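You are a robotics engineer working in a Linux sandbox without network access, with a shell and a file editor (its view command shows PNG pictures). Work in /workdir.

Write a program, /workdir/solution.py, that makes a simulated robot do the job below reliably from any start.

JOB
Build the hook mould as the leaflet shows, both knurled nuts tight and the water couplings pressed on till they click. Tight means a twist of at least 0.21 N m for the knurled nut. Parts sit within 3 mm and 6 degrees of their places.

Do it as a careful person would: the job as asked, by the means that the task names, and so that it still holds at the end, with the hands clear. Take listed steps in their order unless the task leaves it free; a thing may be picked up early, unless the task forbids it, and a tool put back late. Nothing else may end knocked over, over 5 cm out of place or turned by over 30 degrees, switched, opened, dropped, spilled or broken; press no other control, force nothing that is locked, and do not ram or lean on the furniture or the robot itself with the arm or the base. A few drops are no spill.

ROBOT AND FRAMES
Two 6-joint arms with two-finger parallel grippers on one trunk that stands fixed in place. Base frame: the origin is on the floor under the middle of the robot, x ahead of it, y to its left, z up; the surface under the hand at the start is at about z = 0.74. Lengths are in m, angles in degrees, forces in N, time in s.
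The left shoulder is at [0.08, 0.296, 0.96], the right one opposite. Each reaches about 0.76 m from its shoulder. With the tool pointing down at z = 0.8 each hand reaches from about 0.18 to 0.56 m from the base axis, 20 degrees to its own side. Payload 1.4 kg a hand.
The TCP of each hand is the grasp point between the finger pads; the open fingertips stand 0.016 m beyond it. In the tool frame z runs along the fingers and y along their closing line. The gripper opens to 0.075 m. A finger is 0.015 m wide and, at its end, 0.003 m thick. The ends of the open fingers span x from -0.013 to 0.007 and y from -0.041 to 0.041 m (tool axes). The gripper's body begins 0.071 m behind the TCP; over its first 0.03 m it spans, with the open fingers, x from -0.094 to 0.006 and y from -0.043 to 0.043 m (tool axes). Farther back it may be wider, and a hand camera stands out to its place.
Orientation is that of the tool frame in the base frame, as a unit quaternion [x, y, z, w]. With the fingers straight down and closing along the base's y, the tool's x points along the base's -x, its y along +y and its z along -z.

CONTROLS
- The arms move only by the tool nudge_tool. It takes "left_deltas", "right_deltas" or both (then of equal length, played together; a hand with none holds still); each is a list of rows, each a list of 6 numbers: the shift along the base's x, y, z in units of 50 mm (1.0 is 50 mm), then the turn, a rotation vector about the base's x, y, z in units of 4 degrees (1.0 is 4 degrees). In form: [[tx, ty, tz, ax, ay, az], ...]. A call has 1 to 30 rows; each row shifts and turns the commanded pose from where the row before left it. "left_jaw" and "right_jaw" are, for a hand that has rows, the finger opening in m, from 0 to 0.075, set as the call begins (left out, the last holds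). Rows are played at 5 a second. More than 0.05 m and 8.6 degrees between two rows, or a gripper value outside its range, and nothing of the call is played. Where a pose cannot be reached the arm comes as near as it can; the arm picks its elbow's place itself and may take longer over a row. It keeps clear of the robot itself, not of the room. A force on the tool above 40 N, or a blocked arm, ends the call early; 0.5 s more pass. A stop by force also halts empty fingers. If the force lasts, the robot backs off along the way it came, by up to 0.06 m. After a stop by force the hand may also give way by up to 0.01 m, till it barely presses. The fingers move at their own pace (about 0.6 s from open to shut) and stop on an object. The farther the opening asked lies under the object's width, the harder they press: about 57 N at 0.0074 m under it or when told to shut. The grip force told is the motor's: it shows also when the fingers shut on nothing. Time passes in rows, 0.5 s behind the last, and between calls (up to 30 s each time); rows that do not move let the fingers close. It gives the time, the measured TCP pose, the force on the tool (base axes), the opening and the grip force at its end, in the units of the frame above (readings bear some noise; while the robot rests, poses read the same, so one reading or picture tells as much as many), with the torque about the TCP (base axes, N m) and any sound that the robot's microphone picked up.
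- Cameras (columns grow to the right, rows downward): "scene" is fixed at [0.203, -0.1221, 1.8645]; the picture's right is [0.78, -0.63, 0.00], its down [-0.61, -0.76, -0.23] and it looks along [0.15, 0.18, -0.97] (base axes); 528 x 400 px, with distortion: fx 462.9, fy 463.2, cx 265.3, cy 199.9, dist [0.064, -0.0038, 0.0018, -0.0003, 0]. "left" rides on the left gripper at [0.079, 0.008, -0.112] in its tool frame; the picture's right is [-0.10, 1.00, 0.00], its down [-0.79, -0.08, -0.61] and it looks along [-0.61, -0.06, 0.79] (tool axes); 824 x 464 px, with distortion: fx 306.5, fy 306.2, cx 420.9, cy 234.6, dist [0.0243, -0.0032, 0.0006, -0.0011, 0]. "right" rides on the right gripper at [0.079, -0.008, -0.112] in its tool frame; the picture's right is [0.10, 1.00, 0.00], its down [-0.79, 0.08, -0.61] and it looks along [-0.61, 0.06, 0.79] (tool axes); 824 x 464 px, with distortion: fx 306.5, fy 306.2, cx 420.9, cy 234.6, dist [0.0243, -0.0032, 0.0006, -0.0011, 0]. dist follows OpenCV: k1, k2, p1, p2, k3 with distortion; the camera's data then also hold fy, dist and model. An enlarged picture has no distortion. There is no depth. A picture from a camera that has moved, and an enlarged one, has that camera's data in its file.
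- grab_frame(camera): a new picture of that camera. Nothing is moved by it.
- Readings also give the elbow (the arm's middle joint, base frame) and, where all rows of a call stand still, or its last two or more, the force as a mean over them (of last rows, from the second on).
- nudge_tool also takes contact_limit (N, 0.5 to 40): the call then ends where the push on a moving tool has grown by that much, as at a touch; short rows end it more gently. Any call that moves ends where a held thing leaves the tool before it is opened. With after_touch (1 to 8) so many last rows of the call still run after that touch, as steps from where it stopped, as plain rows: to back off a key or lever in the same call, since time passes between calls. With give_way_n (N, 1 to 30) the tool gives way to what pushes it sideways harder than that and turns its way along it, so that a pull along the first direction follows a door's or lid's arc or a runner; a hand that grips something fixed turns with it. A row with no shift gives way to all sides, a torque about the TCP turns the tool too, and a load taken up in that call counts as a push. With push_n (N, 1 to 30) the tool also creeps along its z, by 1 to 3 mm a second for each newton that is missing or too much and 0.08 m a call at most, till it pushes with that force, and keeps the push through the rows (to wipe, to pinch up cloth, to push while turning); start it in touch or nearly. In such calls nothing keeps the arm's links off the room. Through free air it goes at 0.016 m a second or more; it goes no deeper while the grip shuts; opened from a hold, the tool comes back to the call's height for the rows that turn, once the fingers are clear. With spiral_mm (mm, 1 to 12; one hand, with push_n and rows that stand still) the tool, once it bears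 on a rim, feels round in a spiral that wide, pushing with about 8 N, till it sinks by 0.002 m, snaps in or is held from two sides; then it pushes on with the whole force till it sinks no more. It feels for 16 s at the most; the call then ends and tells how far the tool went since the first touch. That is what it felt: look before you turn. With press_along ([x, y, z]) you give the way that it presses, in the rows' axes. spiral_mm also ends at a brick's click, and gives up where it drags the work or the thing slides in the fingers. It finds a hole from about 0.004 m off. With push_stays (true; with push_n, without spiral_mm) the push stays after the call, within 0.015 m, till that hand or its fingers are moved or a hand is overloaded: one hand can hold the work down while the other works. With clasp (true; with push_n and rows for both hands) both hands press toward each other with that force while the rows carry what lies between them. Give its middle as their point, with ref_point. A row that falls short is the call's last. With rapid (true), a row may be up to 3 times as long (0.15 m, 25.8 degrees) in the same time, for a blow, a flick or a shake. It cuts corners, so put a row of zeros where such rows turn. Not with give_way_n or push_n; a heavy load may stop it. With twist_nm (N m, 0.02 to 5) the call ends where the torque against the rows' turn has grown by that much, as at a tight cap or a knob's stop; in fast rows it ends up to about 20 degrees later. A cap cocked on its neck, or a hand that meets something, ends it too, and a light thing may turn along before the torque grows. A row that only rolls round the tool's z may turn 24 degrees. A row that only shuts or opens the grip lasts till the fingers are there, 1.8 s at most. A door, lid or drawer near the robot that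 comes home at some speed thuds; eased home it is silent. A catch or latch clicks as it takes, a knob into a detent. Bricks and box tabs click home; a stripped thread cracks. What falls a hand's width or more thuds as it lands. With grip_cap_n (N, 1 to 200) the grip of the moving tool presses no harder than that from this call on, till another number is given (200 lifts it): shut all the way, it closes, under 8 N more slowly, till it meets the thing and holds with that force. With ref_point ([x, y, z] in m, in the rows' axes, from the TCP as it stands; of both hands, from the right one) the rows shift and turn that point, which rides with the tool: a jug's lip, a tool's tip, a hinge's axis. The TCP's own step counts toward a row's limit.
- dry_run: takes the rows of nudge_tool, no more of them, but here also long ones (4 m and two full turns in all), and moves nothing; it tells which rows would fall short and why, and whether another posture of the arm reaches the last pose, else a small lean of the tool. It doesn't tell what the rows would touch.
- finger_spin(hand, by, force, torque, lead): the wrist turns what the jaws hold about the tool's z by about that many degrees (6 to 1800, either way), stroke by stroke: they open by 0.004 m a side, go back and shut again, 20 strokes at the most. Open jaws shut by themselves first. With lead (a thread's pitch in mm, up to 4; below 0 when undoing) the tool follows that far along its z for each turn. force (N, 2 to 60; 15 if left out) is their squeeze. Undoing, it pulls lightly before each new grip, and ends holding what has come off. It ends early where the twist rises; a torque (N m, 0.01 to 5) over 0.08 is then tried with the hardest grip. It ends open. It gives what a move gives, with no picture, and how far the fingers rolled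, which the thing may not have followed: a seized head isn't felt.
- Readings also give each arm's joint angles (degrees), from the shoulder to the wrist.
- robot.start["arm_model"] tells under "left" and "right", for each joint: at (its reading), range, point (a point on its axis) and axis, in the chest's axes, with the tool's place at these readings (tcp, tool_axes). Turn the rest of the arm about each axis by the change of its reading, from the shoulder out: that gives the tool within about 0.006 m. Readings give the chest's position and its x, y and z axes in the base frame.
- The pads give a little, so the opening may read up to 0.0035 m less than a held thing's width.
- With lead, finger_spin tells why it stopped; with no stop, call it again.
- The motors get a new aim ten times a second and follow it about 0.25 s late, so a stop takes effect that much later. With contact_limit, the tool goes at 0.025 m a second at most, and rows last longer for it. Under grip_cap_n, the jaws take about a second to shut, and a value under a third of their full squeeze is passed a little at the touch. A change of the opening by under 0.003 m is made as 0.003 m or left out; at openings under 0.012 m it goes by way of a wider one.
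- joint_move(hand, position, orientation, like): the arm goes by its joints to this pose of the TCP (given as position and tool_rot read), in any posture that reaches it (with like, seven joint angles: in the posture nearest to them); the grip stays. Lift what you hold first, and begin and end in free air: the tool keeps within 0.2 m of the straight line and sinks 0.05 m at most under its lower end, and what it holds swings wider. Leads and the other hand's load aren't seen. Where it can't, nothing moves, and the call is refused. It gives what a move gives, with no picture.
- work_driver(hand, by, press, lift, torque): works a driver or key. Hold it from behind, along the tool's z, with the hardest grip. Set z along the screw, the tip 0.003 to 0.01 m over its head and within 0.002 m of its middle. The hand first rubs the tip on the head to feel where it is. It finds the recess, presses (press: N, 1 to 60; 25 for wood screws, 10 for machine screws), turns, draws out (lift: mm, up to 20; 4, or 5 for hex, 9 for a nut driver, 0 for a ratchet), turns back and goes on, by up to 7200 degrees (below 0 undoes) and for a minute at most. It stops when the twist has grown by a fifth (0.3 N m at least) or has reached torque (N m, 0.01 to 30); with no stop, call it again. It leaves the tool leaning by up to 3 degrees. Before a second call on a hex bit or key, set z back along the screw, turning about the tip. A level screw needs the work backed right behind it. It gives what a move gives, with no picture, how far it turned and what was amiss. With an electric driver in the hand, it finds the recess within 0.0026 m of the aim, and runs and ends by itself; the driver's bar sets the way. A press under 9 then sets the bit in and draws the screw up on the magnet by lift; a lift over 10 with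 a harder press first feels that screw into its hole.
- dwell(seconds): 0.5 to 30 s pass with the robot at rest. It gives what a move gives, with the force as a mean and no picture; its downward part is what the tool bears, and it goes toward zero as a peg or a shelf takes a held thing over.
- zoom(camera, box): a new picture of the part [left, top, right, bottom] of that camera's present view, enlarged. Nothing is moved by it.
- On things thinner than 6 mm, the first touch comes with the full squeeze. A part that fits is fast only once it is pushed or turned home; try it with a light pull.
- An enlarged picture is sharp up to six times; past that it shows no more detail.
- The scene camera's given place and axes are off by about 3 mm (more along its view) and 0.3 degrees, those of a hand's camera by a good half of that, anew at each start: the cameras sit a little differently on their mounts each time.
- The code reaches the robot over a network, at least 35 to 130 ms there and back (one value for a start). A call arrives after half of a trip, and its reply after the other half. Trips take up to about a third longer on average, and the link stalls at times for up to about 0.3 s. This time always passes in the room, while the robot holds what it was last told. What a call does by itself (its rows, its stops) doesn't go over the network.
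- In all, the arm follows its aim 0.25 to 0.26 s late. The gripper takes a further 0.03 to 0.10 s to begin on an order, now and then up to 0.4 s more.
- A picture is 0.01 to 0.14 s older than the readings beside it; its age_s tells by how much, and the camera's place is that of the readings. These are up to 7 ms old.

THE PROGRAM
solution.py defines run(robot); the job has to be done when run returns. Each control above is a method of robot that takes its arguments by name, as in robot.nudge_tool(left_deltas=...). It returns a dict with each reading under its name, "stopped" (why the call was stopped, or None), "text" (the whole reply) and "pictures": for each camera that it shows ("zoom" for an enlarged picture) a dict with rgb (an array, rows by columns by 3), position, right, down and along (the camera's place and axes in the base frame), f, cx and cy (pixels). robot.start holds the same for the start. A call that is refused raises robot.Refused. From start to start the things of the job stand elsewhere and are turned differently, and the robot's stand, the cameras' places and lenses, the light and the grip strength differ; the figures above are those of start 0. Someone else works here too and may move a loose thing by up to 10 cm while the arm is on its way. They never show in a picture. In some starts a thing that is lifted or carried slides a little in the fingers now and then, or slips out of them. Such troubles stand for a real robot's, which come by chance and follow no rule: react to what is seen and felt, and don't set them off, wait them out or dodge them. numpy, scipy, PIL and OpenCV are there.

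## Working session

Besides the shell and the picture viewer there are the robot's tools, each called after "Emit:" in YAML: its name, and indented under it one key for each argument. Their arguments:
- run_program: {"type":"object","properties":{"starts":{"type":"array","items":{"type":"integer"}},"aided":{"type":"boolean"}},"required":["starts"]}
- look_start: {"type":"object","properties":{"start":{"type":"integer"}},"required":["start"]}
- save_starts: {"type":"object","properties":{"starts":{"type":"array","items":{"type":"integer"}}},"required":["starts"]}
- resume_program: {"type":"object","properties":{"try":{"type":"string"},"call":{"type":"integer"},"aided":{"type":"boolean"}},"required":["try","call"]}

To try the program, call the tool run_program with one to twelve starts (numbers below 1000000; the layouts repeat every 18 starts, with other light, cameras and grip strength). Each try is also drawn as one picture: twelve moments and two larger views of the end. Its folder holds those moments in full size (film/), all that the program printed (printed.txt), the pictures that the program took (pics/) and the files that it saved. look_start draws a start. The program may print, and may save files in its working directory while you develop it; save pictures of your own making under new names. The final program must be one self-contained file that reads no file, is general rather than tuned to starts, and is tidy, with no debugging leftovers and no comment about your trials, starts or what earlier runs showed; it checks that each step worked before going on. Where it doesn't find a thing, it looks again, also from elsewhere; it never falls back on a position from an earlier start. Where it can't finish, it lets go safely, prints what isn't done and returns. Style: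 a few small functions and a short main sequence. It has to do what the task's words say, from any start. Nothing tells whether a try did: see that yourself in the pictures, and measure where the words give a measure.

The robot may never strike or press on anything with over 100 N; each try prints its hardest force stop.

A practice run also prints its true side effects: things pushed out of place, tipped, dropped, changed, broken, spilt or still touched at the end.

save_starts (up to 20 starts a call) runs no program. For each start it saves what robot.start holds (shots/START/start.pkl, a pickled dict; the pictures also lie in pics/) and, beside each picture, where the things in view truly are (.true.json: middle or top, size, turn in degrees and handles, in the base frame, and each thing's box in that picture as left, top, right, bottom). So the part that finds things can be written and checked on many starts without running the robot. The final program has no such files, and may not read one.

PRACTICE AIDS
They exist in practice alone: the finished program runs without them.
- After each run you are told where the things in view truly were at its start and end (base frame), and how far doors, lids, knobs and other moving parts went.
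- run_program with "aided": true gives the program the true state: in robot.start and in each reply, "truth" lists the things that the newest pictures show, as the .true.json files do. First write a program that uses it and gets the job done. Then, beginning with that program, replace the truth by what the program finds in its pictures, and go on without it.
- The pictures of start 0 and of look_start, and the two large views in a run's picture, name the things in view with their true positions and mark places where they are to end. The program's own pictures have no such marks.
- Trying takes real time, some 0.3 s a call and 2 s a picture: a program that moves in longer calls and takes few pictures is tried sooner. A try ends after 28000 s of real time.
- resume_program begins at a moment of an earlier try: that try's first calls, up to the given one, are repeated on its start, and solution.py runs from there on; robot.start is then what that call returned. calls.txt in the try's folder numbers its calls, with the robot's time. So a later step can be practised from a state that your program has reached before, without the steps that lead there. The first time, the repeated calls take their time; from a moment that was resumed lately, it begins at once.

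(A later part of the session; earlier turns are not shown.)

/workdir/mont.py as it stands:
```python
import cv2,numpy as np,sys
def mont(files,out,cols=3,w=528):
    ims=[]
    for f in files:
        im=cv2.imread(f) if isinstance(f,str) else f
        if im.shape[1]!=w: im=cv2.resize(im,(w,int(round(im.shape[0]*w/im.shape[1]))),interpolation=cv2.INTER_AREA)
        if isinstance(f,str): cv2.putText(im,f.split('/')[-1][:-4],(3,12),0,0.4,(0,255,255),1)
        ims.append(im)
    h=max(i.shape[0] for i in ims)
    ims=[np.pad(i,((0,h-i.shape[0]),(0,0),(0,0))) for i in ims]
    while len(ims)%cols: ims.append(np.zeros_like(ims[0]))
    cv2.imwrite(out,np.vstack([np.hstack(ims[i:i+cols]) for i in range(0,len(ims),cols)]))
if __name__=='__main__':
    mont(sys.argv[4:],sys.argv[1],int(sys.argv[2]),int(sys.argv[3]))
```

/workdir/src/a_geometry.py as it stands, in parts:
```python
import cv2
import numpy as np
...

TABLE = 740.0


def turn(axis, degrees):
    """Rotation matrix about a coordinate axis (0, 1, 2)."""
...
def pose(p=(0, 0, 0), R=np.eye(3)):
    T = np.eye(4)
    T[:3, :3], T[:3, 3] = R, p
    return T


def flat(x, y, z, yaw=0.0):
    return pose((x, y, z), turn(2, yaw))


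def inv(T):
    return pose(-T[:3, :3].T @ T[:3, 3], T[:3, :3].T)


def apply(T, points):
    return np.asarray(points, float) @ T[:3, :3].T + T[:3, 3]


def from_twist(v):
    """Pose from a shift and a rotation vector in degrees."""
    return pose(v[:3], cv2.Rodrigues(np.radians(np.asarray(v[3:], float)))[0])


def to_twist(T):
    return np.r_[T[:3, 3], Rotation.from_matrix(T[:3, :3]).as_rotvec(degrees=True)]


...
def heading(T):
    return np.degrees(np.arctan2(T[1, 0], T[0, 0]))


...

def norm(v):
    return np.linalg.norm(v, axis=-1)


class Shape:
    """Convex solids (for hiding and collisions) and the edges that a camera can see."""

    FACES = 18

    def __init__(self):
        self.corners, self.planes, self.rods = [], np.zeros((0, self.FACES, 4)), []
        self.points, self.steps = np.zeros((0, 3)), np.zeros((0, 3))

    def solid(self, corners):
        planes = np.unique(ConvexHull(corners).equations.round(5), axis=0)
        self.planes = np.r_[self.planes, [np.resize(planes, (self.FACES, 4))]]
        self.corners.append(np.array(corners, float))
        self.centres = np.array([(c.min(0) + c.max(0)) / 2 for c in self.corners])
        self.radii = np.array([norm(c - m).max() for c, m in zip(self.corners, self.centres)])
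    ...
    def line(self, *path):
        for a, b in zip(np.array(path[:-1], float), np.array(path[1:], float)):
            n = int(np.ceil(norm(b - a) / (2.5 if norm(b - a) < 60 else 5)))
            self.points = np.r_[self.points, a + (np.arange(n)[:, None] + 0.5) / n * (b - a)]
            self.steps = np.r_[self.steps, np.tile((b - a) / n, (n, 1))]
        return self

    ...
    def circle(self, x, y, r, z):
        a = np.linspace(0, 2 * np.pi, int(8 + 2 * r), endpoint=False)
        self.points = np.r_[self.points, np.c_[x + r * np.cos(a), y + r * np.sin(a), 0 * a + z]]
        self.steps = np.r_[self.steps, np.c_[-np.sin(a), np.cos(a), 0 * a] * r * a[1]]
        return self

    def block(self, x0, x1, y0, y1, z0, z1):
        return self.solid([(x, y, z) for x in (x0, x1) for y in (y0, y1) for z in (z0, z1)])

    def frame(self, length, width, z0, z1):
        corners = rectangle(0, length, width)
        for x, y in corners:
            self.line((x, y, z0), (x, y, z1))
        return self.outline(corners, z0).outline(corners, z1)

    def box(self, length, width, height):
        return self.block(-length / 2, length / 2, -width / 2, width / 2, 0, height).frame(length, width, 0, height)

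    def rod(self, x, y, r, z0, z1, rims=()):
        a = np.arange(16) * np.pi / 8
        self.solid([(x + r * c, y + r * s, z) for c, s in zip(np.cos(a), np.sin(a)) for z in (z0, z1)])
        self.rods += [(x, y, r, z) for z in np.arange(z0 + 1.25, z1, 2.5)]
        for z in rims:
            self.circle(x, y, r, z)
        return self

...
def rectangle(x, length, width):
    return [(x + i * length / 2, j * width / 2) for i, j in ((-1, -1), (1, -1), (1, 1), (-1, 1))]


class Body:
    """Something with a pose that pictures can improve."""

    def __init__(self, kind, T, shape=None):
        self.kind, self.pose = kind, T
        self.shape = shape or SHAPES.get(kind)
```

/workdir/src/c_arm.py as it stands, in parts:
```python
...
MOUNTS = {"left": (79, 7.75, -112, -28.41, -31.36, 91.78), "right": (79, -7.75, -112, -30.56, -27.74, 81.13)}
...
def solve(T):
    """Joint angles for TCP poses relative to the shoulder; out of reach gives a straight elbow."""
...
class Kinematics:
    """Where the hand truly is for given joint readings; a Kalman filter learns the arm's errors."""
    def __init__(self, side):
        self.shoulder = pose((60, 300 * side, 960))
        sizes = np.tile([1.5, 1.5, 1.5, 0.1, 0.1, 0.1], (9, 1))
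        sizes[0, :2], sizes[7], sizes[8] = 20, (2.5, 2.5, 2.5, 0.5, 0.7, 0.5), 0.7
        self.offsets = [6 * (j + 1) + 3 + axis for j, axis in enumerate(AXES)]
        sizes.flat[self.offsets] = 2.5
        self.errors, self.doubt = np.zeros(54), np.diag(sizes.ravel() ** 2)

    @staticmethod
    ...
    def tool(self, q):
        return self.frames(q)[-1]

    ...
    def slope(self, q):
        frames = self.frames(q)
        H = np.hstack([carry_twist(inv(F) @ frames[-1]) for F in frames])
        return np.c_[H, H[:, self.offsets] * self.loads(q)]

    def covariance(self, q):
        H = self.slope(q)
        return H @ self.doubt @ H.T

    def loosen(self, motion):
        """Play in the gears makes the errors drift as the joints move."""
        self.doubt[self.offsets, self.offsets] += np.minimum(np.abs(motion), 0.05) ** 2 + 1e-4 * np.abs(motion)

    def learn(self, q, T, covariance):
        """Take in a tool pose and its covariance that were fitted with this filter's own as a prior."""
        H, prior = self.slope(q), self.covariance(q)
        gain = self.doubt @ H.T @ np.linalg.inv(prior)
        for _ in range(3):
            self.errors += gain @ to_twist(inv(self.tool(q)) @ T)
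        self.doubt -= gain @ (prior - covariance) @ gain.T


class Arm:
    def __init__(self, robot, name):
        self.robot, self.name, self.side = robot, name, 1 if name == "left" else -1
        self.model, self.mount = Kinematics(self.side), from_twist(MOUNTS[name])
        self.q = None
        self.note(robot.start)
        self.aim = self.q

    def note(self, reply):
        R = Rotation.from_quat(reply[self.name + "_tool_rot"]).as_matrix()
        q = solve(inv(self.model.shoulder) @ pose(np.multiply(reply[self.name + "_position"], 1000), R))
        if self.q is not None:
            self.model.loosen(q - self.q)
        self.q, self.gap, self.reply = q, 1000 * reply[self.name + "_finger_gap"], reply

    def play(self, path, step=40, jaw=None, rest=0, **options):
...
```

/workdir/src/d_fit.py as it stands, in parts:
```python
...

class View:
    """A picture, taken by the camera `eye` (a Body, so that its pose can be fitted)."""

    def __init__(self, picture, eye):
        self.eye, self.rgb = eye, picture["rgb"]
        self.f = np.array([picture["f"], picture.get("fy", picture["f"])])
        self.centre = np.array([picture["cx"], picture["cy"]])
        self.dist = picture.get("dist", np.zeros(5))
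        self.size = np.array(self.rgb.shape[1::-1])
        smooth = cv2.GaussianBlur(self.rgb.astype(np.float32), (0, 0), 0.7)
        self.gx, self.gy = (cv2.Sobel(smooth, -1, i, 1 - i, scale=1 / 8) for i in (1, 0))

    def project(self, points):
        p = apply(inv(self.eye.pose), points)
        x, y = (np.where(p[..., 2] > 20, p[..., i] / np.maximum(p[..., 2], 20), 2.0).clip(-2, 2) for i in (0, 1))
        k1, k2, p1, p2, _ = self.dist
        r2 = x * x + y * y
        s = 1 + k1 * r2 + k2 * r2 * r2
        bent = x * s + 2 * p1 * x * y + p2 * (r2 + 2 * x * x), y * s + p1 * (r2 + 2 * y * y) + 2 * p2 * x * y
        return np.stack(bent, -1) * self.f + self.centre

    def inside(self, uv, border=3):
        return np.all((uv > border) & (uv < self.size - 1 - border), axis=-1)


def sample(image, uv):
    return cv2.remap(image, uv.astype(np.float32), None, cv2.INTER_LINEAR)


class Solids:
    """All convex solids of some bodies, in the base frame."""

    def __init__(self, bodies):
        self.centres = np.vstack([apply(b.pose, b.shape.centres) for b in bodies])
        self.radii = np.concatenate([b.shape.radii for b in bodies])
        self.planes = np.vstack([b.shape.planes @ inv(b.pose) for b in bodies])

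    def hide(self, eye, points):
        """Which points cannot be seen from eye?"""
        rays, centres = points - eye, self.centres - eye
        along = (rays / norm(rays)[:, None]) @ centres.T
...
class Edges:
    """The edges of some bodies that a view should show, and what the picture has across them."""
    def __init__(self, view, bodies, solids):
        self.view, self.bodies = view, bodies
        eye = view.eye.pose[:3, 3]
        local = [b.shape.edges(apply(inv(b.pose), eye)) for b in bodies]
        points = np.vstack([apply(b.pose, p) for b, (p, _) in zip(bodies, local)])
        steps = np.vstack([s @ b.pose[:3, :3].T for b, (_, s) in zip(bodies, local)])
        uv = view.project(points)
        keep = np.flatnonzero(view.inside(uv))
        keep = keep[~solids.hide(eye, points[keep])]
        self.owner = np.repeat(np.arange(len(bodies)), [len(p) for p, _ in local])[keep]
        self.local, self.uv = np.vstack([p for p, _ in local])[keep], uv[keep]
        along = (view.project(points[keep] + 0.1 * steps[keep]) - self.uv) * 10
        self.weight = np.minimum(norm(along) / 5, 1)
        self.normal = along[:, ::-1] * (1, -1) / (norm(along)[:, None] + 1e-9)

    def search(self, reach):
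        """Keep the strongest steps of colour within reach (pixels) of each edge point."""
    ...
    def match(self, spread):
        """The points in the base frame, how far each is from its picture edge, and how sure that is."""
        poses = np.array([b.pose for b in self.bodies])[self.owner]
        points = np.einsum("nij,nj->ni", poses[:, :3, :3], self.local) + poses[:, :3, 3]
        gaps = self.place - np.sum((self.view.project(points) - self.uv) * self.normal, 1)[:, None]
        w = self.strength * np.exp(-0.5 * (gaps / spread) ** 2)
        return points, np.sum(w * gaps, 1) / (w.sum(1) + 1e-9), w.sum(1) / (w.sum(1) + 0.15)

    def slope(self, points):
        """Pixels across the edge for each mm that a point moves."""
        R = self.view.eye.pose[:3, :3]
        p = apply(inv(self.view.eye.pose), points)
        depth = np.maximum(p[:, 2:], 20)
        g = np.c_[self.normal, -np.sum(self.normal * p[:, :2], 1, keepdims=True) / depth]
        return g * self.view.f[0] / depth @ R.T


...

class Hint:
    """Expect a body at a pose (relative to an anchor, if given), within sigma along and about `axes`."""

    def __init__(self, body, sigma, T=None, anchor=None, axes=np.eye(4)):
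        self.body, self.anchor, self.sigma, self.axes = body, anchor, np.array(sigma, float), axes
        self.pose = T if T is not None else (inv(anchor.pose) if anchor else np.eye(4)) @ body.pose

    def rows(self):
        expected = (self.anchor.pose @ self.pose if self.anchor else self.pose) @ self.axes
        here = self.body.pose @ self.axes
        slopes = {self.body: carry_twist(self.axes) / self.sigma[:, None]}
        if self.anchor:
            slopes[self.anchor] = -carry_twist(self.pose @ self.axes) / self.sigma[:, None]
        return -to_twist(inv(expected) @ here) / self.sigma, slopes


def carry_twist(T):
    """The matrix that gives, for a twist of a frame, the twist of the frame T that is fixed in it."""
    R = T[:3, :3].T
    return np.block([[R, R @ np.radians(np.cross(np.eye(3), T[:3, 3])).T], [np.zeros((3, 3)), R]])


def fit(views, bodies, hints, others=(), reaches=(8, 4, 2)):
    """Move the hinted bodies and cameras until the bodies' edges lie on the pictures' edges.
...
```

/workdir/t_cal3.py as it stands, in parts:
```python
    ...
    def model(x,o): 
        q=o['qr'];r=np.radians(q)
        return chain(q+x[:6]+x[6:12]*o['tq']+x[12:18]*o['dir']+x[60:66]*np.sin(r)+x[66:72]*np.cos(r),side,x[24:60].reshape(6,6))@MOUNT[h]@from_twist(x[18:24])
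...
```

View /workdir/tmp/z.png

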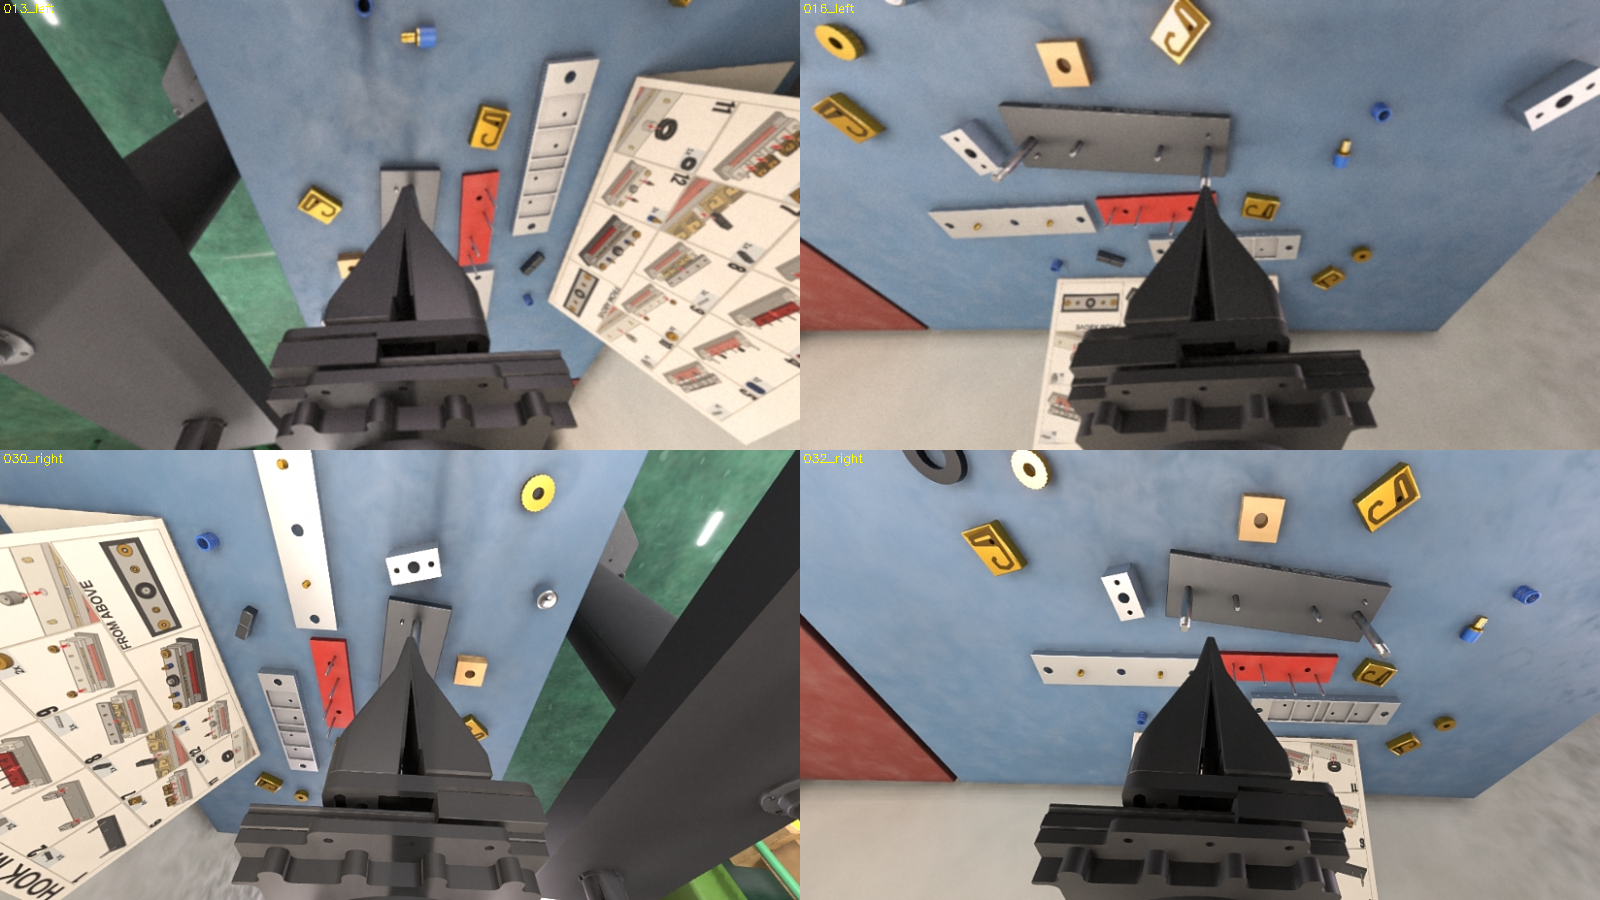

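```bash
cd /workdir && python3 - <<'E'
import re
s=open('src/a_geometry.py').read()
s=s.replace('''def norm(v):
    return np.linalg.norm(v, axis=-1)
''','''def norm(v):
    return np.sqrt(np.einsum("...i,...i", v, v))


def apply_all(poses, points):
    return points @ poses[:, :3, :3].transpose(0, 2, 1) + poses[:, None, :3, 3]


def from_twists(twists):
    T = np.tile(np.eye(4), (len(twists), 1, 1))
    T[:, :3, :3], T[:, :3, 3] = Rotation.from_rotvec(twists[:, 3:], degrees=True).as_matrix(), twists[:, :3]
    return T


def some(count, limit):
    """Indices of at most `limit` items, evenly spread."""
    return np.linspace(0, count - 1, min(count, limit)).astype(int)
''')
s=s.replace('''    def __init__(self):
        self.corners, self.planes, self.rods = [], np.zeros((0, self.FACES, 4)), []
        self.points, self.steps = np.zeros((0, 3)), np.zeros((0, 3))

    def solid(self, corners):
        planes = np.unique(ConvexHull(corners).equations.round(5), axis=0)
        self.planes = np.r_[self.planes, [np.resize(planes, (self.FACES, 4))]]
        self.corners.append(np.array(corners, float))
''','''    def __init__(self, tint=GREY):
        self.tint, self.corners, self.rods, self.planes = tint, [], [], np.zeros((0, self.FACES, 4))
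        self.points, self.steps, self.skin = np.zeros((3, 0, 3))
        self.tints = np.zeros(0, int)

    def solid(self, corners, tint=None):
        hull = ConvexHull(corners)
        self.planes = np.r_[self.planes, [np.resize(np.unique(hull.equations.round(5), axis=0), (self.FACES, 4))]]
        weights = RANDOM.dirichlet((0.6, 0.6, 0.6), int(hull.area / 8 / len(hull.simplices)) + 5)
        skin = np.vstack([hull.points, *(weights @ hull.points[hull.simplices])])
        skin = skin[np.unique(np.floor(skin / max(3, hull.area ** 0.5 / 30)), axis=0, return_index=True)[1]]
        self.skin, self.tints = np.r_[self.skin, skin], np.r_[self.tints, [tint or self.tint] * len(skin)]
        self.corners.append(hull.points)
''')
s=s.replace('''    def rod(self, x, y, r, z0, z1, rims=()):
        a = np.arange(16) * np.pi / 8
        self.solid([(x + r * c, y + r * s, z) for c, s in zip(np.cos(a), np.sin(a)) for z in (z0, z1)])
''','''    def rod(self, x, y, r, z0, z1, rims=(), tint=None):
        a = np.arange(16) * np.pi / 8
        self.solid([(x + r * c, y + r * s, z) for c, s in zip(np.cos(a), np.sin(a)) for z in (z0, z1)], tint)
''')
s=s.replace('''TABLE = 740.0
''','''TABLE = 740.0
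BARE, GREY, BRASS, RED, BLUE, UNSEEN = range(6)
RANDOM = np.random.default_rng(0)
''')
s=s.replace('''    def __init__(self, kind, T, shape=None):
        self.kind, self.pose = kind, T
        self.shape = shape or SHAPES.get(kind)
''','''    def __init__(self, kind, T, stance=np.eye(4)):
        self.kind, self.shape, self.pose, self.stance = kind, SHAPES.get(kind), T, stance

    def footing(self):
        """The level frame on the table under a body that rests in its stance."""
        T = self.pose @ inv(self.stance)
        return flat(*T[:2, 3], TABLE, heading(T))
''')
open('src/a_geometry.py','w').write(s)

s=open('src/d_fit.py').read()
a=s.index('class View:');b=s.index('def sample(')
s=s[:a]+'''class View:
    """A picture from the camera that sits at `mount` on the body `hand`."""

    def __init__(self, picture, hand, mount):
        self.hand, self.mount, self.rgb = hand, mount, picture["rgb"]
        self.f = np.array([picture["f"], picture.get("fy", picture["f"])])
        self.centre = np.array([picture["cx"], picture["cy"]])
        self.dist = picture.get("dist", np.zeros(5))
        self.size = np.array(self.rgb.shape[1::-1])
        smooth = cv2.GaussianBlur(self.rgb.astype(np.float32), (0, 0), 0.7)
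        self.gx, self.gy = (cv2.Sobel(smooth, -1, i, 1 - i, scale=1 / 8) for i in (1, 0))
        self.tints = tints_of(smooth)

    @property
    def camera(self):
        return self.hand.pose @ self.mount

    def project(self, points):
        p = apply(inv(self.camera), points)
        x, y = (np.where(p[..., 2] > 20, p[..., i] / np.maximum(p[..., 2], 20), 2.0).clip(-2, 2) for i in (0, 1))
        k1, k2, p1, p2, _ = self.dist
        r2 = x * x + y * y
        s = 1 + r2 * (k1 + k2 * r2) + 2 * (p1 * y + p2 * x)
        return np.stack((x * s + p2 * r2, y * s + p1 * r2), -1) * self.f + self.centre

    def inside(self, uv, border=3):
        return np.all((uv > border) & (uv < self.size - 1 - border), axis=-1)

    def directions(self, blur):
        """The picture's edge directions, as vectors of twice their angle."""
        xx, yy, xy = (np.einsum("ijk,ijk->ij", a, b) for a, b in ((self.gx,) * 2, (self.gy,) * 2, (self.gx, self.gy)))
        return cv2.GaussianBlur(np.dstack((yy - xx, -2 * xy)) / (xx + yy + 80)[..., None], (0, 0), blur)


def tints_of(rgb):
    """Sort the pixels into the blue of the bare table and the colours of the parts."""
    r, g, b = np.moveaxis(rgb / (rgb.sum(2, keepdims=True) + 20), 2, 0)
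    blueness = b - r
    table = np.median(blueness[blueness > min(0.06, np.percentile(blueness, 90))])
    tests = r - g > 0.2, blueness < -0.08, blueness < 0.4 * table, blueness > table + 0.1
    return np.select(tests, (RED, BRASS, GREY, BLUE), BARE).astype(np.uint8)


'''+s[b:]
s=s.replace('view.eye.pose[:3, 3]','view.camera[:3, 3]').replace('self.view.eye.pose[:3, :3]','self.view.camera[:3, :3]').replace('inv(self.view.eye.pose)','inv(self.view.camera)').replace('view.eye','view.hand')
s=s.replace('''        self.local, self.uv = np.vstack([p for p, _ in local])[keep], uv[keep]
''','''        self.local, self.uv = np.vstack([p for p, _ in local])[keep], uv[keep]
        self.points, self.steps = points[keep], steps[keep]
''')
a=s.index('class Hint:');b=s.index('def carry_twist')
s=s[:a]+'''class Hint:
    """Expect a body at pose T (relative to an anchor, if given), with sigmas or a covariance in `axes`."""

    def __init__(self, body, doubt, T, anchor=None, axes=np.eye(4)):
        self.body, self.pose, self.anchor, self.axes = body, T, anchor, axes
        self.weight = np.linalg.inv(np.linalg.cholesky(doubt) if np.ndim(doubt) == 2 else np.diag(doubt))

    def rows(self):
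        expected = (self.anchor.pose @ self.pose if self.anchor else self.pose) @ self.axes
        slopes = {self.body: self.weight @ carry_twist(self.axes)}
        if self.anchor:
            slopes[self.anchor] = -self.weight @ carry_twist(self.pose @ self.axes)
        return -self.weight @ to_twist(inv(expected) @ self.body.pose @ self.axes), slopes


'''+s[b:]
open('src/d_fit.py','w').write(s)
E
cat > src/b_parts.py <<'E'
# ---------------------------------------------------------------- the parts (origin: middle of the underside)

POST, GUIDE, NIPPLE = 106, 49, 58
POCKETS = (-69, -29, 29, 69)
PINS = ((-63, 8.5), (-23, 8.5), (23, -8.5), (63, -8.5))
HOOK = [(-13.6, 16.5), (-3.6, 20.8), (5.8, 15.8), (7.3, 8), (2.4, 4.2), (0.3, 7), (3.4, 10), (2.4, 14), (-3.6, 16.9),
        (-10.2, 14.3), (-10.2, -3.3), (12.5, -9), (14.3, -13), (13, -17.8), (-12.5, -20.8), (-15.3, -18.5)]


def make_shapes():
    base, ejector, cover = Shape().box(262, 80, 14), Shape(RED).box(176, 50, 10), Shape().box(242, 56, 12)
    pocket = Shape().block(-121, 121, -28, 28, 0, 10).frame(242, 56, 0, 16)
    spacer = Shape().box(30, 56, 30).circle(0, 0, 6.6, 30)
    runner = Shape().box(14, 48, 16)
    for k in (-1, 1):
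        base.rod(k * POST, 0, 6, 14, 83, [14]).rod(k * POST, 0, 5.2, 83, 96.5).circle(k * POST, 0, 4, 98)
        base.rod(k * GUIDE, 0, 4, 14, 38, [14]).circle(k * GUIDE, 0, 2.2, 42).rod(k * POST, k * 19, 2.5, 14, 20)
        spacer.circle(0, k * 19, 3.1, 30)
        ejector.circle(k * GUIDE, 0, 4.5, 10)
        pocket.block(-121, 121, k * 24.5, k * 28, 10, 16).circle(k * POST, 0, 6.6, 16)
        for x0, x1 in ((7.5, 10.5), (47.5, 50.5), (87.5, 121)):
            pocket.block(k * x0, k * x1, -28, 28, 10, 16)
        runner.line((-7, 2 * k, 16), (7, 2 * k, 16))
        cover.circle(k * POST, 0, 6.6, 12).rod(k * NIPPLE, 0, 3.6, 12, 20, [12], BRASS).circle(k * NIPPLE, 0, 2, 22)
    for x, y in PINS:
        ejector.rod(x, y, 2, 10, 53, tint=GREY)
        pocket.circle(x, y, 2.6, 10)
    for x in (0, *POCKETS):
        pocket.outline(rectangle(x, 37 if x else 15, 49), 16).outline(rectangle(x, 37 if x else 15, 49), 10)
    insert = Shape(BRASS).box(36, 48, 16).circle(-6, -8.5, 2.5, 16).outline(HOOK, 16)
    return {
        "base": base, "pocket plate": pocket, "cover plate": cover.circle(0, 0, 6.6, 12), "ejector plate": ejector,
        "spacer": spacer, "insert": insert.outline([(-9.7, -12), (9, -12), (9, -15), (-9.7, -15)], 16),
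        "wooden block": Shape(BRASS).box(38, 38, 20).circle(0, 0, 7, 20),
        "ring": Shape().rod(0, 0, 23, 0, 10, [0, 10]).circle(0, 0, 11.7, 10),
        "runner bar": runner,
        "coupling": Shape(BLUE).rod(0, 0, 8.5, 0, 16, [0, 16]).circle(0, 0, 4, 0)
        .rod(0, 0, 7, 16, 19, [19], BRASS).rod(0, 0, 3.6, 19, 34, [34], BRASS),
        "nut": Shape(BRASS).rod(0, 0, 14.7, 2, 14, [2, 14]).rod(0, 0, 10, 0, 2).circle(0, 0, 5.2, 14),
        "bush": Shape().rod(0, 0, 11, 11, 27.5, [11, 27.5]).rod(0, 0, 6, 0, 11, [0]).circle(0, 0, 9, 29.5),
        "spring": Shape(BLUE).rod(0, 0, 8, 0, 19, [1.3, 17.7]).circle(0, 0, 5.6, 17.7),
    }


@functools.lru_cache(maxsize=None)
def hand_shape(gap):
    """The gripper with its camera and wrist, in the tool frame."""
    hand = Shape().block(-94, 8, -46, 46, -105, -54).block(-85, 5, -38, 38, -210, -105).block(5, 94, -22, 22, -140, -116)
    sections = ((16, -5, 3), (-9, -31, 7.5), (-54, -90, 26))
    for k in (-1, 1):
        for piece in (sections[:2], sections[1:]):
            hand.solid([(x, k * (gap / 2 + y), z) for z, back, width in piece for x in (back, 7) for y in (0, width)])
        hand.block(-94, 8, k * gap / 2, k * (gap / 2 + 28), -75, -54)
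    return hand


SHAPES = make_shapes()
COUNTS = dict.fromkeys(SHAPES, 1) | {"spacer": 2, "spring": 2, "insert": 4, "nut": 2, "coupling": 2}
STANCES = {kind: [np.eye(4)] for kind in SHAPES} | {"coupling": [pose((-12, 0, 8.5), turn(1, 90))]}


E
sed -i 's/^import cv2$/import functools\n\nimport cv2/' src/a_geometry.py
cat > src/e_find.py <<'E'
# ---------------------------------------------------------------- finding things

ON_TABLE = np.array([2, 2, 0.15, 0.15, 0.15, 1.5])


def resting(body, scale=1.0):
    return Hint(body, ON_TABLE * (scale, scale, 1, 1, 1, scale), body.footing() @ body.stance, axes=inv(body.stance))


def agreement(view, directions, poses, points, steps):
    """How well some edges lie on the picture's edges, for each of many poses."""
    uv = view.project(apply_all(poses, points))
    x, y = np.moveaxis(view.project(apply_all(poses, points + 0.2 * steps)) - uv, -1, 0)
    found = sample(directions, uv)
    return np.mean((found[..., 0] * (x * x - y * y) + found[..., 1] * 2 * x * y) / (x * x + y * y + 0.01), 1)


def align(view, bodies, others, covariance):
    """Shift a hand whose pose is far from certain until the known bodies match its picture."""
    edges, start = Edges(view, bodies, Solids([*bodies, *others])), view.hand.pose
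    pick, twists = some(len(edges.uv), 300), np.zeros((30, 6))
    points, steps = apply(inv(start), edges.points[pick]), edges.steps[pick] @ start[:3, :3]
    for blur, scale in ((6, 1.3), (4, 0.6), (3, 0.3), (2, 0.15), (1.2, 0.07)) if len(pick) else ():
        twists = np.repeat(twists, 30, 0) + scale * RANDOM.multivariate_normal(np.zeros(6), covariance, 900)
        score = agreement(view, view.directions(blur), start @ np.linalg.inv(from_twists(twists)), points, steps)
        twists = twists[np.argsort(-score)[:30]]
    view.hand.pose = start @ from_twist(twists[0])


def unexplained(view, bodies):
    """The picture's tints, without its border and the places that known bodies cover."""
    tints = view.tints.copy()
    tints[[0, -1]] = tints[:, [0, -1]] = UNSEEN
    for body in bodies:
        for corners in body.shape.corners:
            points = apply(body.pose, corners)
            if apply(inv(view.camera), points)[:, 2].min() > 20:
                outline = cv2.convexHull(view.project(points).round().astype(np.int32))
                cv2.fillConvexPoly(tints, outline, UNSEEN)
                cv2.polylines(tints, [outline], True, UNSEEN, 3)
    return tints


def tints_at(view, tints, points):
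    u, v = np.moveaxis(view.project(points).round().clip(0, view.size - 1).astype(int), -1, 0)
    return tints[v, u]


def table_grid(step):
    return np.stack(np.meshgrid(np.arange(140, 820, step), np.arange(-640, 640, step), TABLE), -1).reshape(-1, 3)


def likeness(view, tints, shape, stance, poses, count):
    """For each footing: the share of the shape that shows its tints, and of its surroundings that is table."""
    skin, pick = apply(stance, shape.skin), some(len(shape.skin), count)
    middle, half = (skin.max(0) + skin.min(0)) / 2, np.ptp(skin, axis=0) / 2
    inner = middle + (skin[pick] - middle) * np.maximum(1 - 2 / half, 0.7)
    a = np.linspace(0, 2 * np.pi, count // 2, endpoint=False)
    around = (middle + (half + 9) * (1.3 * np.c_[np.cos(a), np.sin(a), 0 * a]).clip(-1, 1)) * (1, 1, 0)
    on, off = (tints_at(view, tints, apply_all(poses, p)) for p in (inner, around))
    return np.mean((on == shape.tints[pick]) + 0.4 * (on == UNSEEN), 1), np.mean((off == BARE) + 0.5 * (off == UNSEEN), 1)


def candidates(view, tints, kind, stance):
    """The few places on the table where a thing of this kind would best explain the picture."""
    shape, grid = SHAPES[kind], table_grid(5)
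    grid = grid[norm(grid - view.camera[:3, 3]) < 2 * (view.camera[2, 3] - TABLE)]
    grid = grid[tints_at(view, tints, grid + (0, 0, 9)) == shape.tint]
    near = grid[:, None] + 45 * np.array([(1, 0, 0), (0, 1, 0), (-1, 0, 0), (0, -1, 0)])
    grid = grid[np.isin(tints_at(view, tints, near), (BARE, UNSEEN)).sum(1) >= 2]
    twists = np.repeat(np.c_[grid, 0 * grid][some(len(grid), 1500)], 10, 0)
    twists[:, 5] = RANDOM.uniform(-180, 180, len(twists))
    points, steps = shape.edges(np.array([0, 0, 1e3]) @ stance[:3, :3])
    pick = np.flatnonzero(~Solids([Body(kind, np.eye(4))]).hide(np.array([0, 0, 1e3]) @ stance[:3, :3], points))
    pick = pick[some(len(pick), 80)]
    points, steps = apply(stance, points[pick]), steps[pick] @ stance[:3, :3].T
    wander = np.array([4, 4, 0, 0, 0, min(300 / shape.high[0], 15)])
    for blur, keep, scale in ((0, 60, 1), (2.5, 30, 0.5), (1.5, 12, 0.25), (1.0, 4, 0)):
        if not len(twists):
            return []
        poses = from_twists(twists)
        colour, bare = likeness(view, tints, shape, stance, poses, 48 if blur else 24)
        score = colour + 0.7 * bare + (blur and 1.5 * blur * agreement(view, view.directions(blur), poses, points, steps))
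        best = distinct(twists, np.where((colour > 0.4) & (bare > 0.3), score, -1), 3 * wander * max(scale, 0.5), keep)
        twists = np.repeat(best, 25 if scale else 1, 0)
        twists += scale * wander * RANDOM.normal(size=twists.shape)
    return [Body(kind, T @ stance, stance) for T in from_twists(twists)]


def distinct(twists, score, apart, count):
    """The best twists, no two of them alike."""
    chosen = []
    while len(chosen) < count and score.max() > 0:
        chosen.append(twists[score.argmax()])
        score = np.where(np.all(np.abs(twists - chosen[-1]) <= apart, 1), -1, score)
    return np.reshape(chosen, (-1, 6))


def find(view, kind, known):
    """The best-fitting thing of a kind that the picture shows besides the known bodies, with its merits."""
    tints, found = unexplained(view, known), []
    for body in [b for stance in STANCES[kind] for b in candidates(view, tints, kind, stance)]:
        result = fit([view], [body], [resting(body, 2)], known, reaches=(4, 2))
        colour, bare = likeness(view, tints, body.shape, body.stance, body.footing()[None], 100)
        found.append((result.share[body], result.seen[body], colour[0], bare[0], body))
    return found


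E
cat > vdev.py <<'E'
import os
os.environ['OMP_NUM_THREADS']=os.environ['OPENBLAS_NUM_THREADS']='1'
import sys,json,pickle,glob,time
for _f in sorted(glob.glob('/workdir/src/*.py')): exec(compile(open(_f).read(),_f,'exec'))
from mont import mont
np.set_printoptions(precision=2,suppress=True,linewidth=200)
NAMES={'mould base':'base','spacer block':'spacer','return spring':'spring','ejector plate':'ejector plate','pocket plate':'pocket plate','cavity insert':'insert','runner bar':'runner bar','cover plate':'cover plate','sprue bush':'bush','locating ring':'ring','knurled nut':'nut'}
def truth(i):
    return [Body(NAMES[t['name']],flat(t['centre'][0]*1e3,t['centre'][1]*1e3,TABLE,t['yaw'])) for t in json.load(open(f'/workdir/shots/{i%18}/pics/000_scene.true.json'))['things']]
def load(f):
    p=json.load(open(f+'.json')); p={k:(np.array(v) if isinstance(v,list) else v) for k,v in p.items()}
    p['rgb']=cv2.imread(f+'.png')[...,::-1].copy(); return p
def cam_pose(p):
    U,_,V=np.linalg.svd(np.array([p['right'],p['down'],p['along']]).T); return pose(np.array(p['position'])*1e3,U@V)
def draw(view,bodies,others=(),s=2,box=None):
    im=cv2.resize(view.rgb[...,::-1],None,fx=s,fy=s,interpolation=cv2.INTER_CUBIC)
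    e=Edges(view,bodies,Solids([*bodies,*others]))
    if len(e.uv):
        sure=e.search(2).match(0.8)[2]
        for u,k in zip(e.uv,sure): cv2.circle(im,tuple(np.round(((u+.5)*s-.5)*8).astype(int)),8 if s>1 else 5,(0,255,0) if k>0.5 else (255,0,255),-1,cv2.LINE_AA,3)
    if box is not None: im=im[box[1]*s:box[3]*s,box[0]*s:box[2]*s]
    return im
PAL=np.array([(120,90,60),(200,200,200),(0,200,255),(0,0,255),(255,0,0),(0,0,0)],np.uint8)
def survey_log(d):
    L=pickle.load(open(d+'/log.pkl','rb'));F=sorted(glob.glob(d+'/pics/*t.png'))[2:]
    for l,f in zip(L,F): l['pic']['rgb']=cv2.imread(f)[...,::-1].copy()
    return L
E
cat > t_find.py <<'E'
from vdev import *
ims=[]
for st in (36,37,38,39,40,41):
    L=survey_log(f'runs/012_start{st}')
    l=L[0 if st%2 else 6];m=Kinematics(1 if l['hand']=='left' else -1)
    hand=Body('hand',m.tool(l['q']));hand.shape=hand_shape(0)
    v=View(l['pic'],hand,from_twist(MOUNTS[l['hand']]))
    t=time.time();F=find(v,'base',[hand]);print(st,time.time()-t,[(round(a,2),round(b),round(c,2),round(d,2),to_twist(e.pose)[[0,1,5]].round()) for a,b,c,d,e in F])
    ims+=[draw(v,[F[0][-1]],[hand],1),PAL[unexplained(v,[hand])]]
mont(ims,'tmp/z.png',4,480)
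E
python3 t_find.py
```

```text
36 0.15909528732299805 [(np.float64(0.49), 224, np.float64(0.77), np.float64(0.88), array([388., 100.,  91.])), (np.float64(0.48), 224, np.float64(0.79), np.float64(0.88), array([388., 101., -89.])), (np.float64(0.41), 180, np.float64(0.7), np.float64(0.63), array([389.,  41., -88.])), (np.float64(0.41), 225, np.float64(0.73), np.float64(0.7), array([388., 108.,  92.]))]
37 0.15809869766235352 [(np.float64(0.4), 172, np.float64(0.64), np.float64(0.74), array([398.,  21.,  80.])), (np.float64(0.35), 164, np.float64(0.66), np.float64(0.89), array([404.,  12.,  82.])), (np.float64(0.51), 157, np.float64(0.54), np.float64(0.88), array([ 404.,    1., -100.])), (np.float64(0.24), 171, np.float64(0.6), np.float64(0.93), array([400.,   7., -92.]))]
38 0.16106367111206055 [(np.float64(0.49), 116, np.float64(0.46), np.float64(0.72), array([ 191., -291.,  -91.])), (np.float64(0.25), 152, np.float64(0.62), np.float64(0.75), array([ 572.,  223., -106.])), (np.float64(0.46), 139, np.float64(0.54), np.float64(0.69), array([578., 221.,  83.])), (np.float64(0.37), 154, np.float64(0.57), np.float64(0.62), array([563., 224., -96.]))]
39 0.16324281692504883 [(np.float64(0.67), 224, np.float64(0.71), np.float64(0.76), array([362., -68., -92.])), (np.float64(0.65), 226, np.float64(0.66), np.float64(0.76), array([362., -68.,  88.])), (np.float64(0.49), 230, np.float64(0.69), np.float64(0.85), array([362., -74., -92.])), (np.float64(0.66), 224, np.float64(0.71), np.float64(0.76), array([362., -68., -92.]))]
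40 0.14797687530517578 [(np.float64(0.56), 144, np.float64(0.67), np.float64(0.65), array([503., 122., -92.])), (np.float64(0.4), 145, np.float64(0.67), np.float64(0.74), array([505., 120.,  87.])), (np.float64(0.68), 139, np.float64(0.69), np.float64(0.51), array([503., 114.,  88.])), (np.float64(0.28), 152, np.float64(0.64), np.float64(0.81), array([505., 127.,  82.]))]
41 0.18401575088500977 [(np.float64(0.58), 214, np.float64(0.84), np.float64(0.84), array([350.,  42., -80.])), (np.float64(0.47), 212, np.float64(0.84), np.float64(0.78), array([350.,  39., -80.])), (np.float64(0.44), 211, np.float64(0.73), np.float64(0.76), array([354.,  18., 100.])), (np.float64(0.28), 210, np.float64(0.79), np.float64(0.66), array([353.,  32., 103.]))]
```

View /workdir/tmp/z.png

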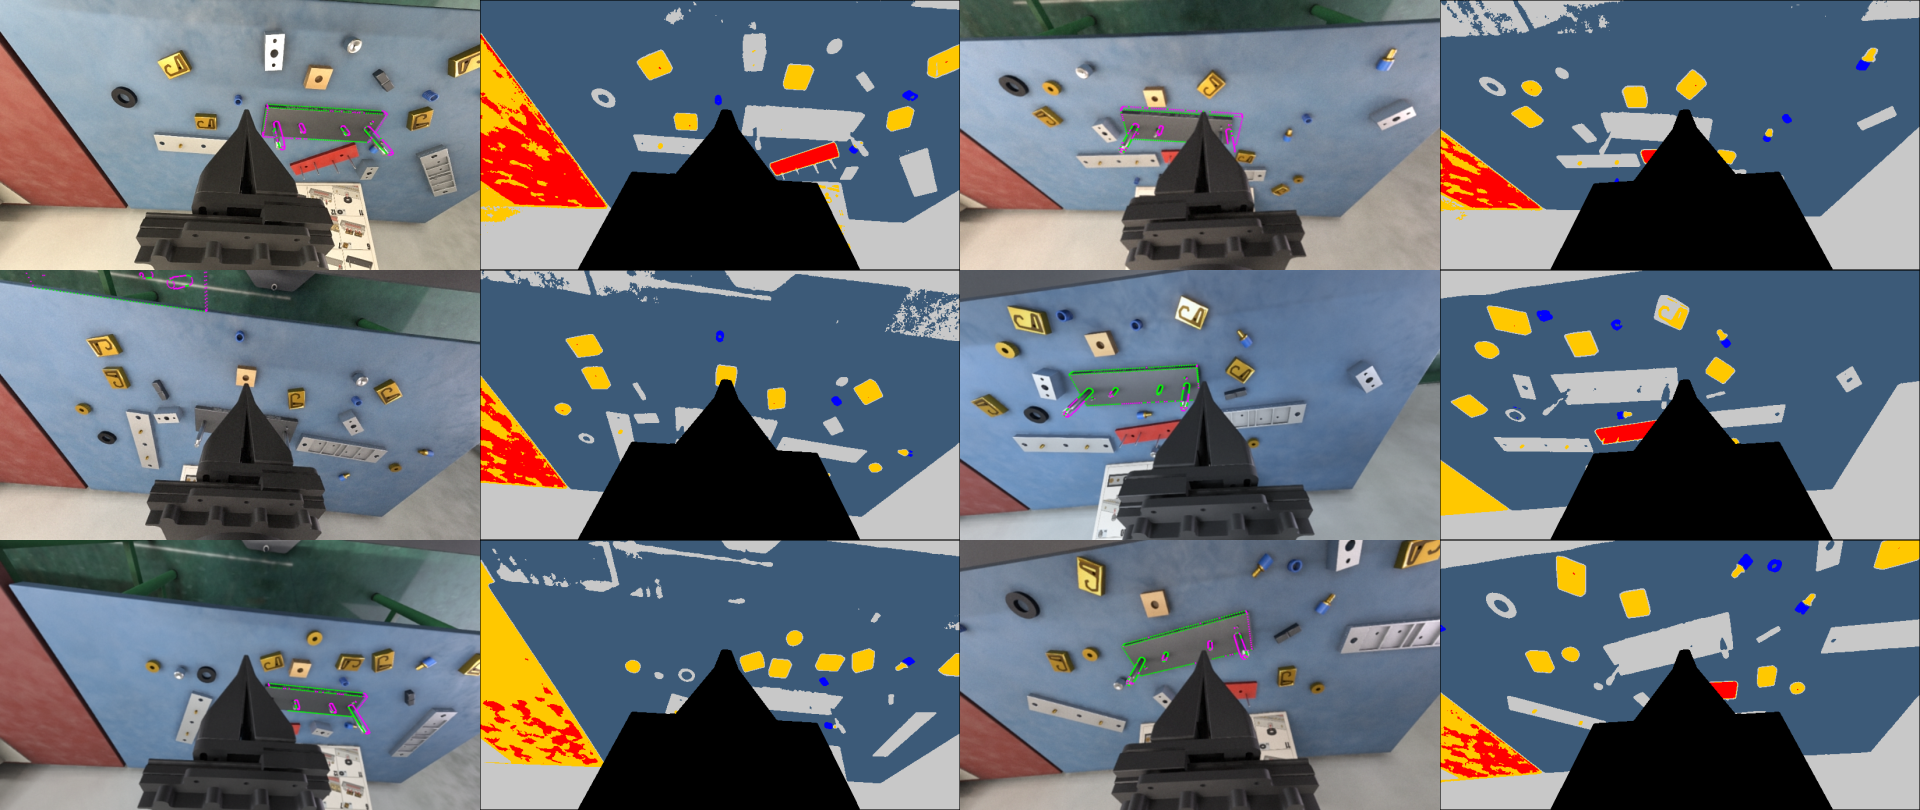

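```bash
cd /workdir && python3 - <<'E'
s=open('src/c_arm.py').read()
s=s.replace('''        self.errors, self.doubt = np.zeros(54), np.diag(sizes.ravel() ** 2)
''','''        self.errors, self.doubt, self.last = np.zeros(54), np.diag(sizes.ravel() ** 2), np.zeros(6)
''')
a=s.index('    def covariance(self, q):');b=s.index('    def learn(')
s=s[:a]+'''    def expect(self, q):
        """The covariance of the tool's pose; play in the gears adds to it whenever the joints have moved."""
        motion, self.last = np.abs(q - self.last), q
        self.doubt[self.offsets, self.offsets] += np.minimum(motion, 0.06) ** 2 + 1e-4 * motion + 1e-4
        H = self.slope(q)
        return H @ self.doubt @ H.T

'''+s[b:]
s=s.replace('''        H, prior = self.slope(q), self.covariance(q)
''','''        H = self.slope(q)
        prior = H @ self.doubt @ H.T
''')
s=s.replace('''        self.q = None
        self.note''','''        self.held = self.grip = None
        self.note''')
s=s.replace('''        q = solve(inv(self.model.shoulder) @ pose(np.multiply(reply[self.name + "_position"], 1000), R))
        if self.q is not None:
            self.model.loosen(q - self.q)
        self.q, self.gap, self.reply = q, 1000 * reply[self.name + "_finger_gap"], reply
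''','''        self.q = solve(inv(self.model.shoulder) @ pose(np.multiply(reply[self.name + "_position"], 1000), R))
        self.gap, self.reply = 1000 * reply[self.name + "_finger_gap"], reply

    def hand(self):
        return Body("hand", self.model.tool(self.q), shape=hand_shape(round(self.gap)))

    def look(self):
        return View(self.robot.grab_frame(camera=self.name)["pictures"][self.name], self)
''')
open('src/c_arm.py','w').write(s)
s=open('src/a_geometry.py').read()
s=s.replace('''stance=np.eye(4)):
        self.kind, self.shape, self.pose, self.stance = kind, SHAPES.get(kind), T, stance
''','''stance=np.eye(4), shape=None):
        self.kind, self.pose, self.stance, self.shape = kind, T, stance, shape or SHAPES[kind]
        self.sigma = 3.0
''')
open('src/a_geometry.py','w').write(s)
s=open('src/d_fit.py').read()
s=s.replace('''    """A picture from the camera that sits at `mount` on the body `hand`."""

    def __init__(self, picture, hand, mount):
        self.hand, self.mount, self.rgb = hand, mount, picture["rgb"]
''','''    """A picture from an arm's camera, with the hand as a body whose pose can be fitted."""

    def __init__(self, picture, arm):
        self.arm, self.q, self.hand, self.rgb = arm, arm.q, arm.hand(), picture["rgb"]
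''').replace('self.hand.pose @ self.mount','self.hand.pose @ self.arm.mount')
open('src/d_fit.py','w').write(s)
s=open('src/e_find.py').read()
a=s.index('ON_TABLE =');b=s.index('def agreement')
s=s[:a]+'''def resting(body, sigma):
    """Expect a body to rest on the table within sigma of where it is."""
    doubt = sigma, sigma, 0.15, 0.15, 0.15, 30 * sigma / body.shape.high[0] ** 0.9
    return Hint(body, doubt, body.footing() @ body.stance, axes=inv(body.stance))


'''+s[b:]
a=s.index('def find(')
s=s[:a]+'''def find(view, kind, known):
    """The thing of a kind that the picture shows best besides the known bodies, if any."""
    tints, found = unexplained(view, known), []
    for body in [b for stance in STANCES[kind] for b in candidates(view, tints, kind, stance)]:
        result = fit([view], [body], [resting(body, 3)], known, reaches=(4, 2))
        colour, bare = likeness(view, tints, body.shape, body.stance, body.footing()[None], 100)
        found.append((result.share[body], result.seen[body], colour[0], bare[0], body))
    return found


def find_base(view):
    """The base in a picture from an arm that is not yet calibrated: (merit, hand's pose seen from the base)."""
    start, prior, found = view.hand.pose, view.arm.model.expect(view.q), [(0, None)]
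    for base in candidates(view, unexplained(view, [view.hand]), "base", np.eye(4)):
        swing = carry_twist(inv(base.pose) @ start) * (5, 5, 6, 2.5, 2.5, 1.5)
        align(view, [base], [view.hand], swing @ swing.T)
        result = fit([view], [base], [Hint(view.hand, prior, start), resting(base, 20)], [view.hand], reaches=(5, 3, 2))
        found.append(((result.share[base] - 0.5) * result.seen[base], inv(base.pose) @ view.hand.pose))
        view.hand.pose = start
    return max(found, key=lambda f: f[0])


'''
open('src/e_find.py','w').write(s)
E
cat >> vdev.py <<'E'
def fake_arm(name):
    a=Arm.__new__(Arm);a.name=name;a.side=1 if name=='left' else -1;a.model=Kinematics(a.side);a.mount=from_twist(MOUNTS[name]);a.held=a.grip=None;return a
def survey_views(d):
    arms={n:fake_arm(n) for n in ('left','right')};V=[]
    for l in survey_log(d):
        a=arms[l['hand']];a.q=l['q'];a.gap=l['gap'];V.append(View(l['pic'],a))
    return arms,V
E
cat > t_find.py <<'E'
from vdev import *
ims=[]
for st in range(36,45):
    arms,V=survey_views(f'runs/012_start{st}');B=truth(st)[0]
    out=[]
    for v in V:
        t=time.time();m,T=find_base(v)
        e=None
        if T is not None:
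            P=v.hand.pose;Ts=[B.pose@flat(0,0,0,a)@T for a in (0,180)];T=min(Ts,key=lambda T:norm(T[:3,3]-P[:3,3]));e=to_twist(inv(P)@T)
        out.append(f'{m:.0f}'+(f'({norm(e[:3]):.0f},{e[3]:.1f},{e[4]:.1f})' if T is not None else ''))
    print(st,*out,round(time.time()-t,1))
E
python3 t_find.py
```

```text
36 38(4,0.7,0.5) 49(2,1.7,-1.2) 76(3,1.8,-1.4) 8(38,3.6,1.8) 50(9,0.0,-3.3) 60(2,1.2,0.4) 52(4,1.0,-3.1) 42(5,2.5,-1.0) 0 0 0 69(3,1.4,-2.3) 1.2
37 36(15,3.0,-4.9) 56(14,-2.6,-5.5) 0 0 0 51(12,1.3,-5.8) 41(9,-2.0,-4.1) 63(7,2.5,-3.8) 52(8,2.8,-3.6) 0 0 62(9,-0.4,-4.3) 1.2
38 34(5,0.4,-0.3) 40(6,0.2,-1.1) 29(6,-0.1,-1.3) 0 0 55(2,0.4,-1.0) 0 35(5,-0.1,2.3) 51(9,0.3,2.2) 0 53(12,-2.9,2.2) 38(10,2.0,1.1) 1.1
39 62(5,-0.1,2.8) 57(4,2.5,0.8) 0 0 0 77(8,0.1,3.1) 62(17,-4.0,-3.4) 66(5,0.5,-6.0) 0 0 50(7,4.8,-2.4) 65(13,-2.9,-4.2) 1.1
40 0 43(2,-2.4,0.2) 62(2,-2.5,-0.0) 0 60(9,-0.6,3.0) 46(5,-2.5,-1.7) 24(8,-0.1,-0.3) 39(8,0.5,0.6) 30(7,1.3,-0.4) 0 0 44(3,0.6,-0.6) 1.0
41 50(5,0.3,1.1) 55(5,1.7,-0.7) 39(5,1.6,0.1) 0 32(6,1.6,-1.7) 67(7,0.8,1.8) 41(5,-0.9,0.9) 42(5,-1.0,-0.9) 0 0 0 71(4,-0.7,1.2) 1.0
42 0 51(3,-2.2,3.1) 75(2,-2.6,3.1) 5(296,9.2,-5.0) 38(16,1.5,2.8) 56(11,-5.3,0.7) 37(21,1.3,2.5) 52(7,-2.1,4.2) 45(7,-1.5,3.8) 0 0 57(12,1.1,3.2) 1.1
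43 0 13(37,-2.1,1.1) 55(5,1.5,3.0) 0 3(19,4.1,-0.6) 0 32(11,-3.6,-0.6) 48(3,-1.7,-4.0) 46(6,-1.3,-3.9) 0 0 56(9,-3.0,-1.2) 1.2
44 43(5,0.2,-3.6) 62(10,-2.6,-2.3) 61(9,-2.6,-2.4) 0 0 60(5,-0.9,-3.4) 28(10,0.0,1.4) 40(5,-1.4,1.3) 35(4,-0.5,0.7) 0 0 37(4,0.2,1.8) 0.9
```

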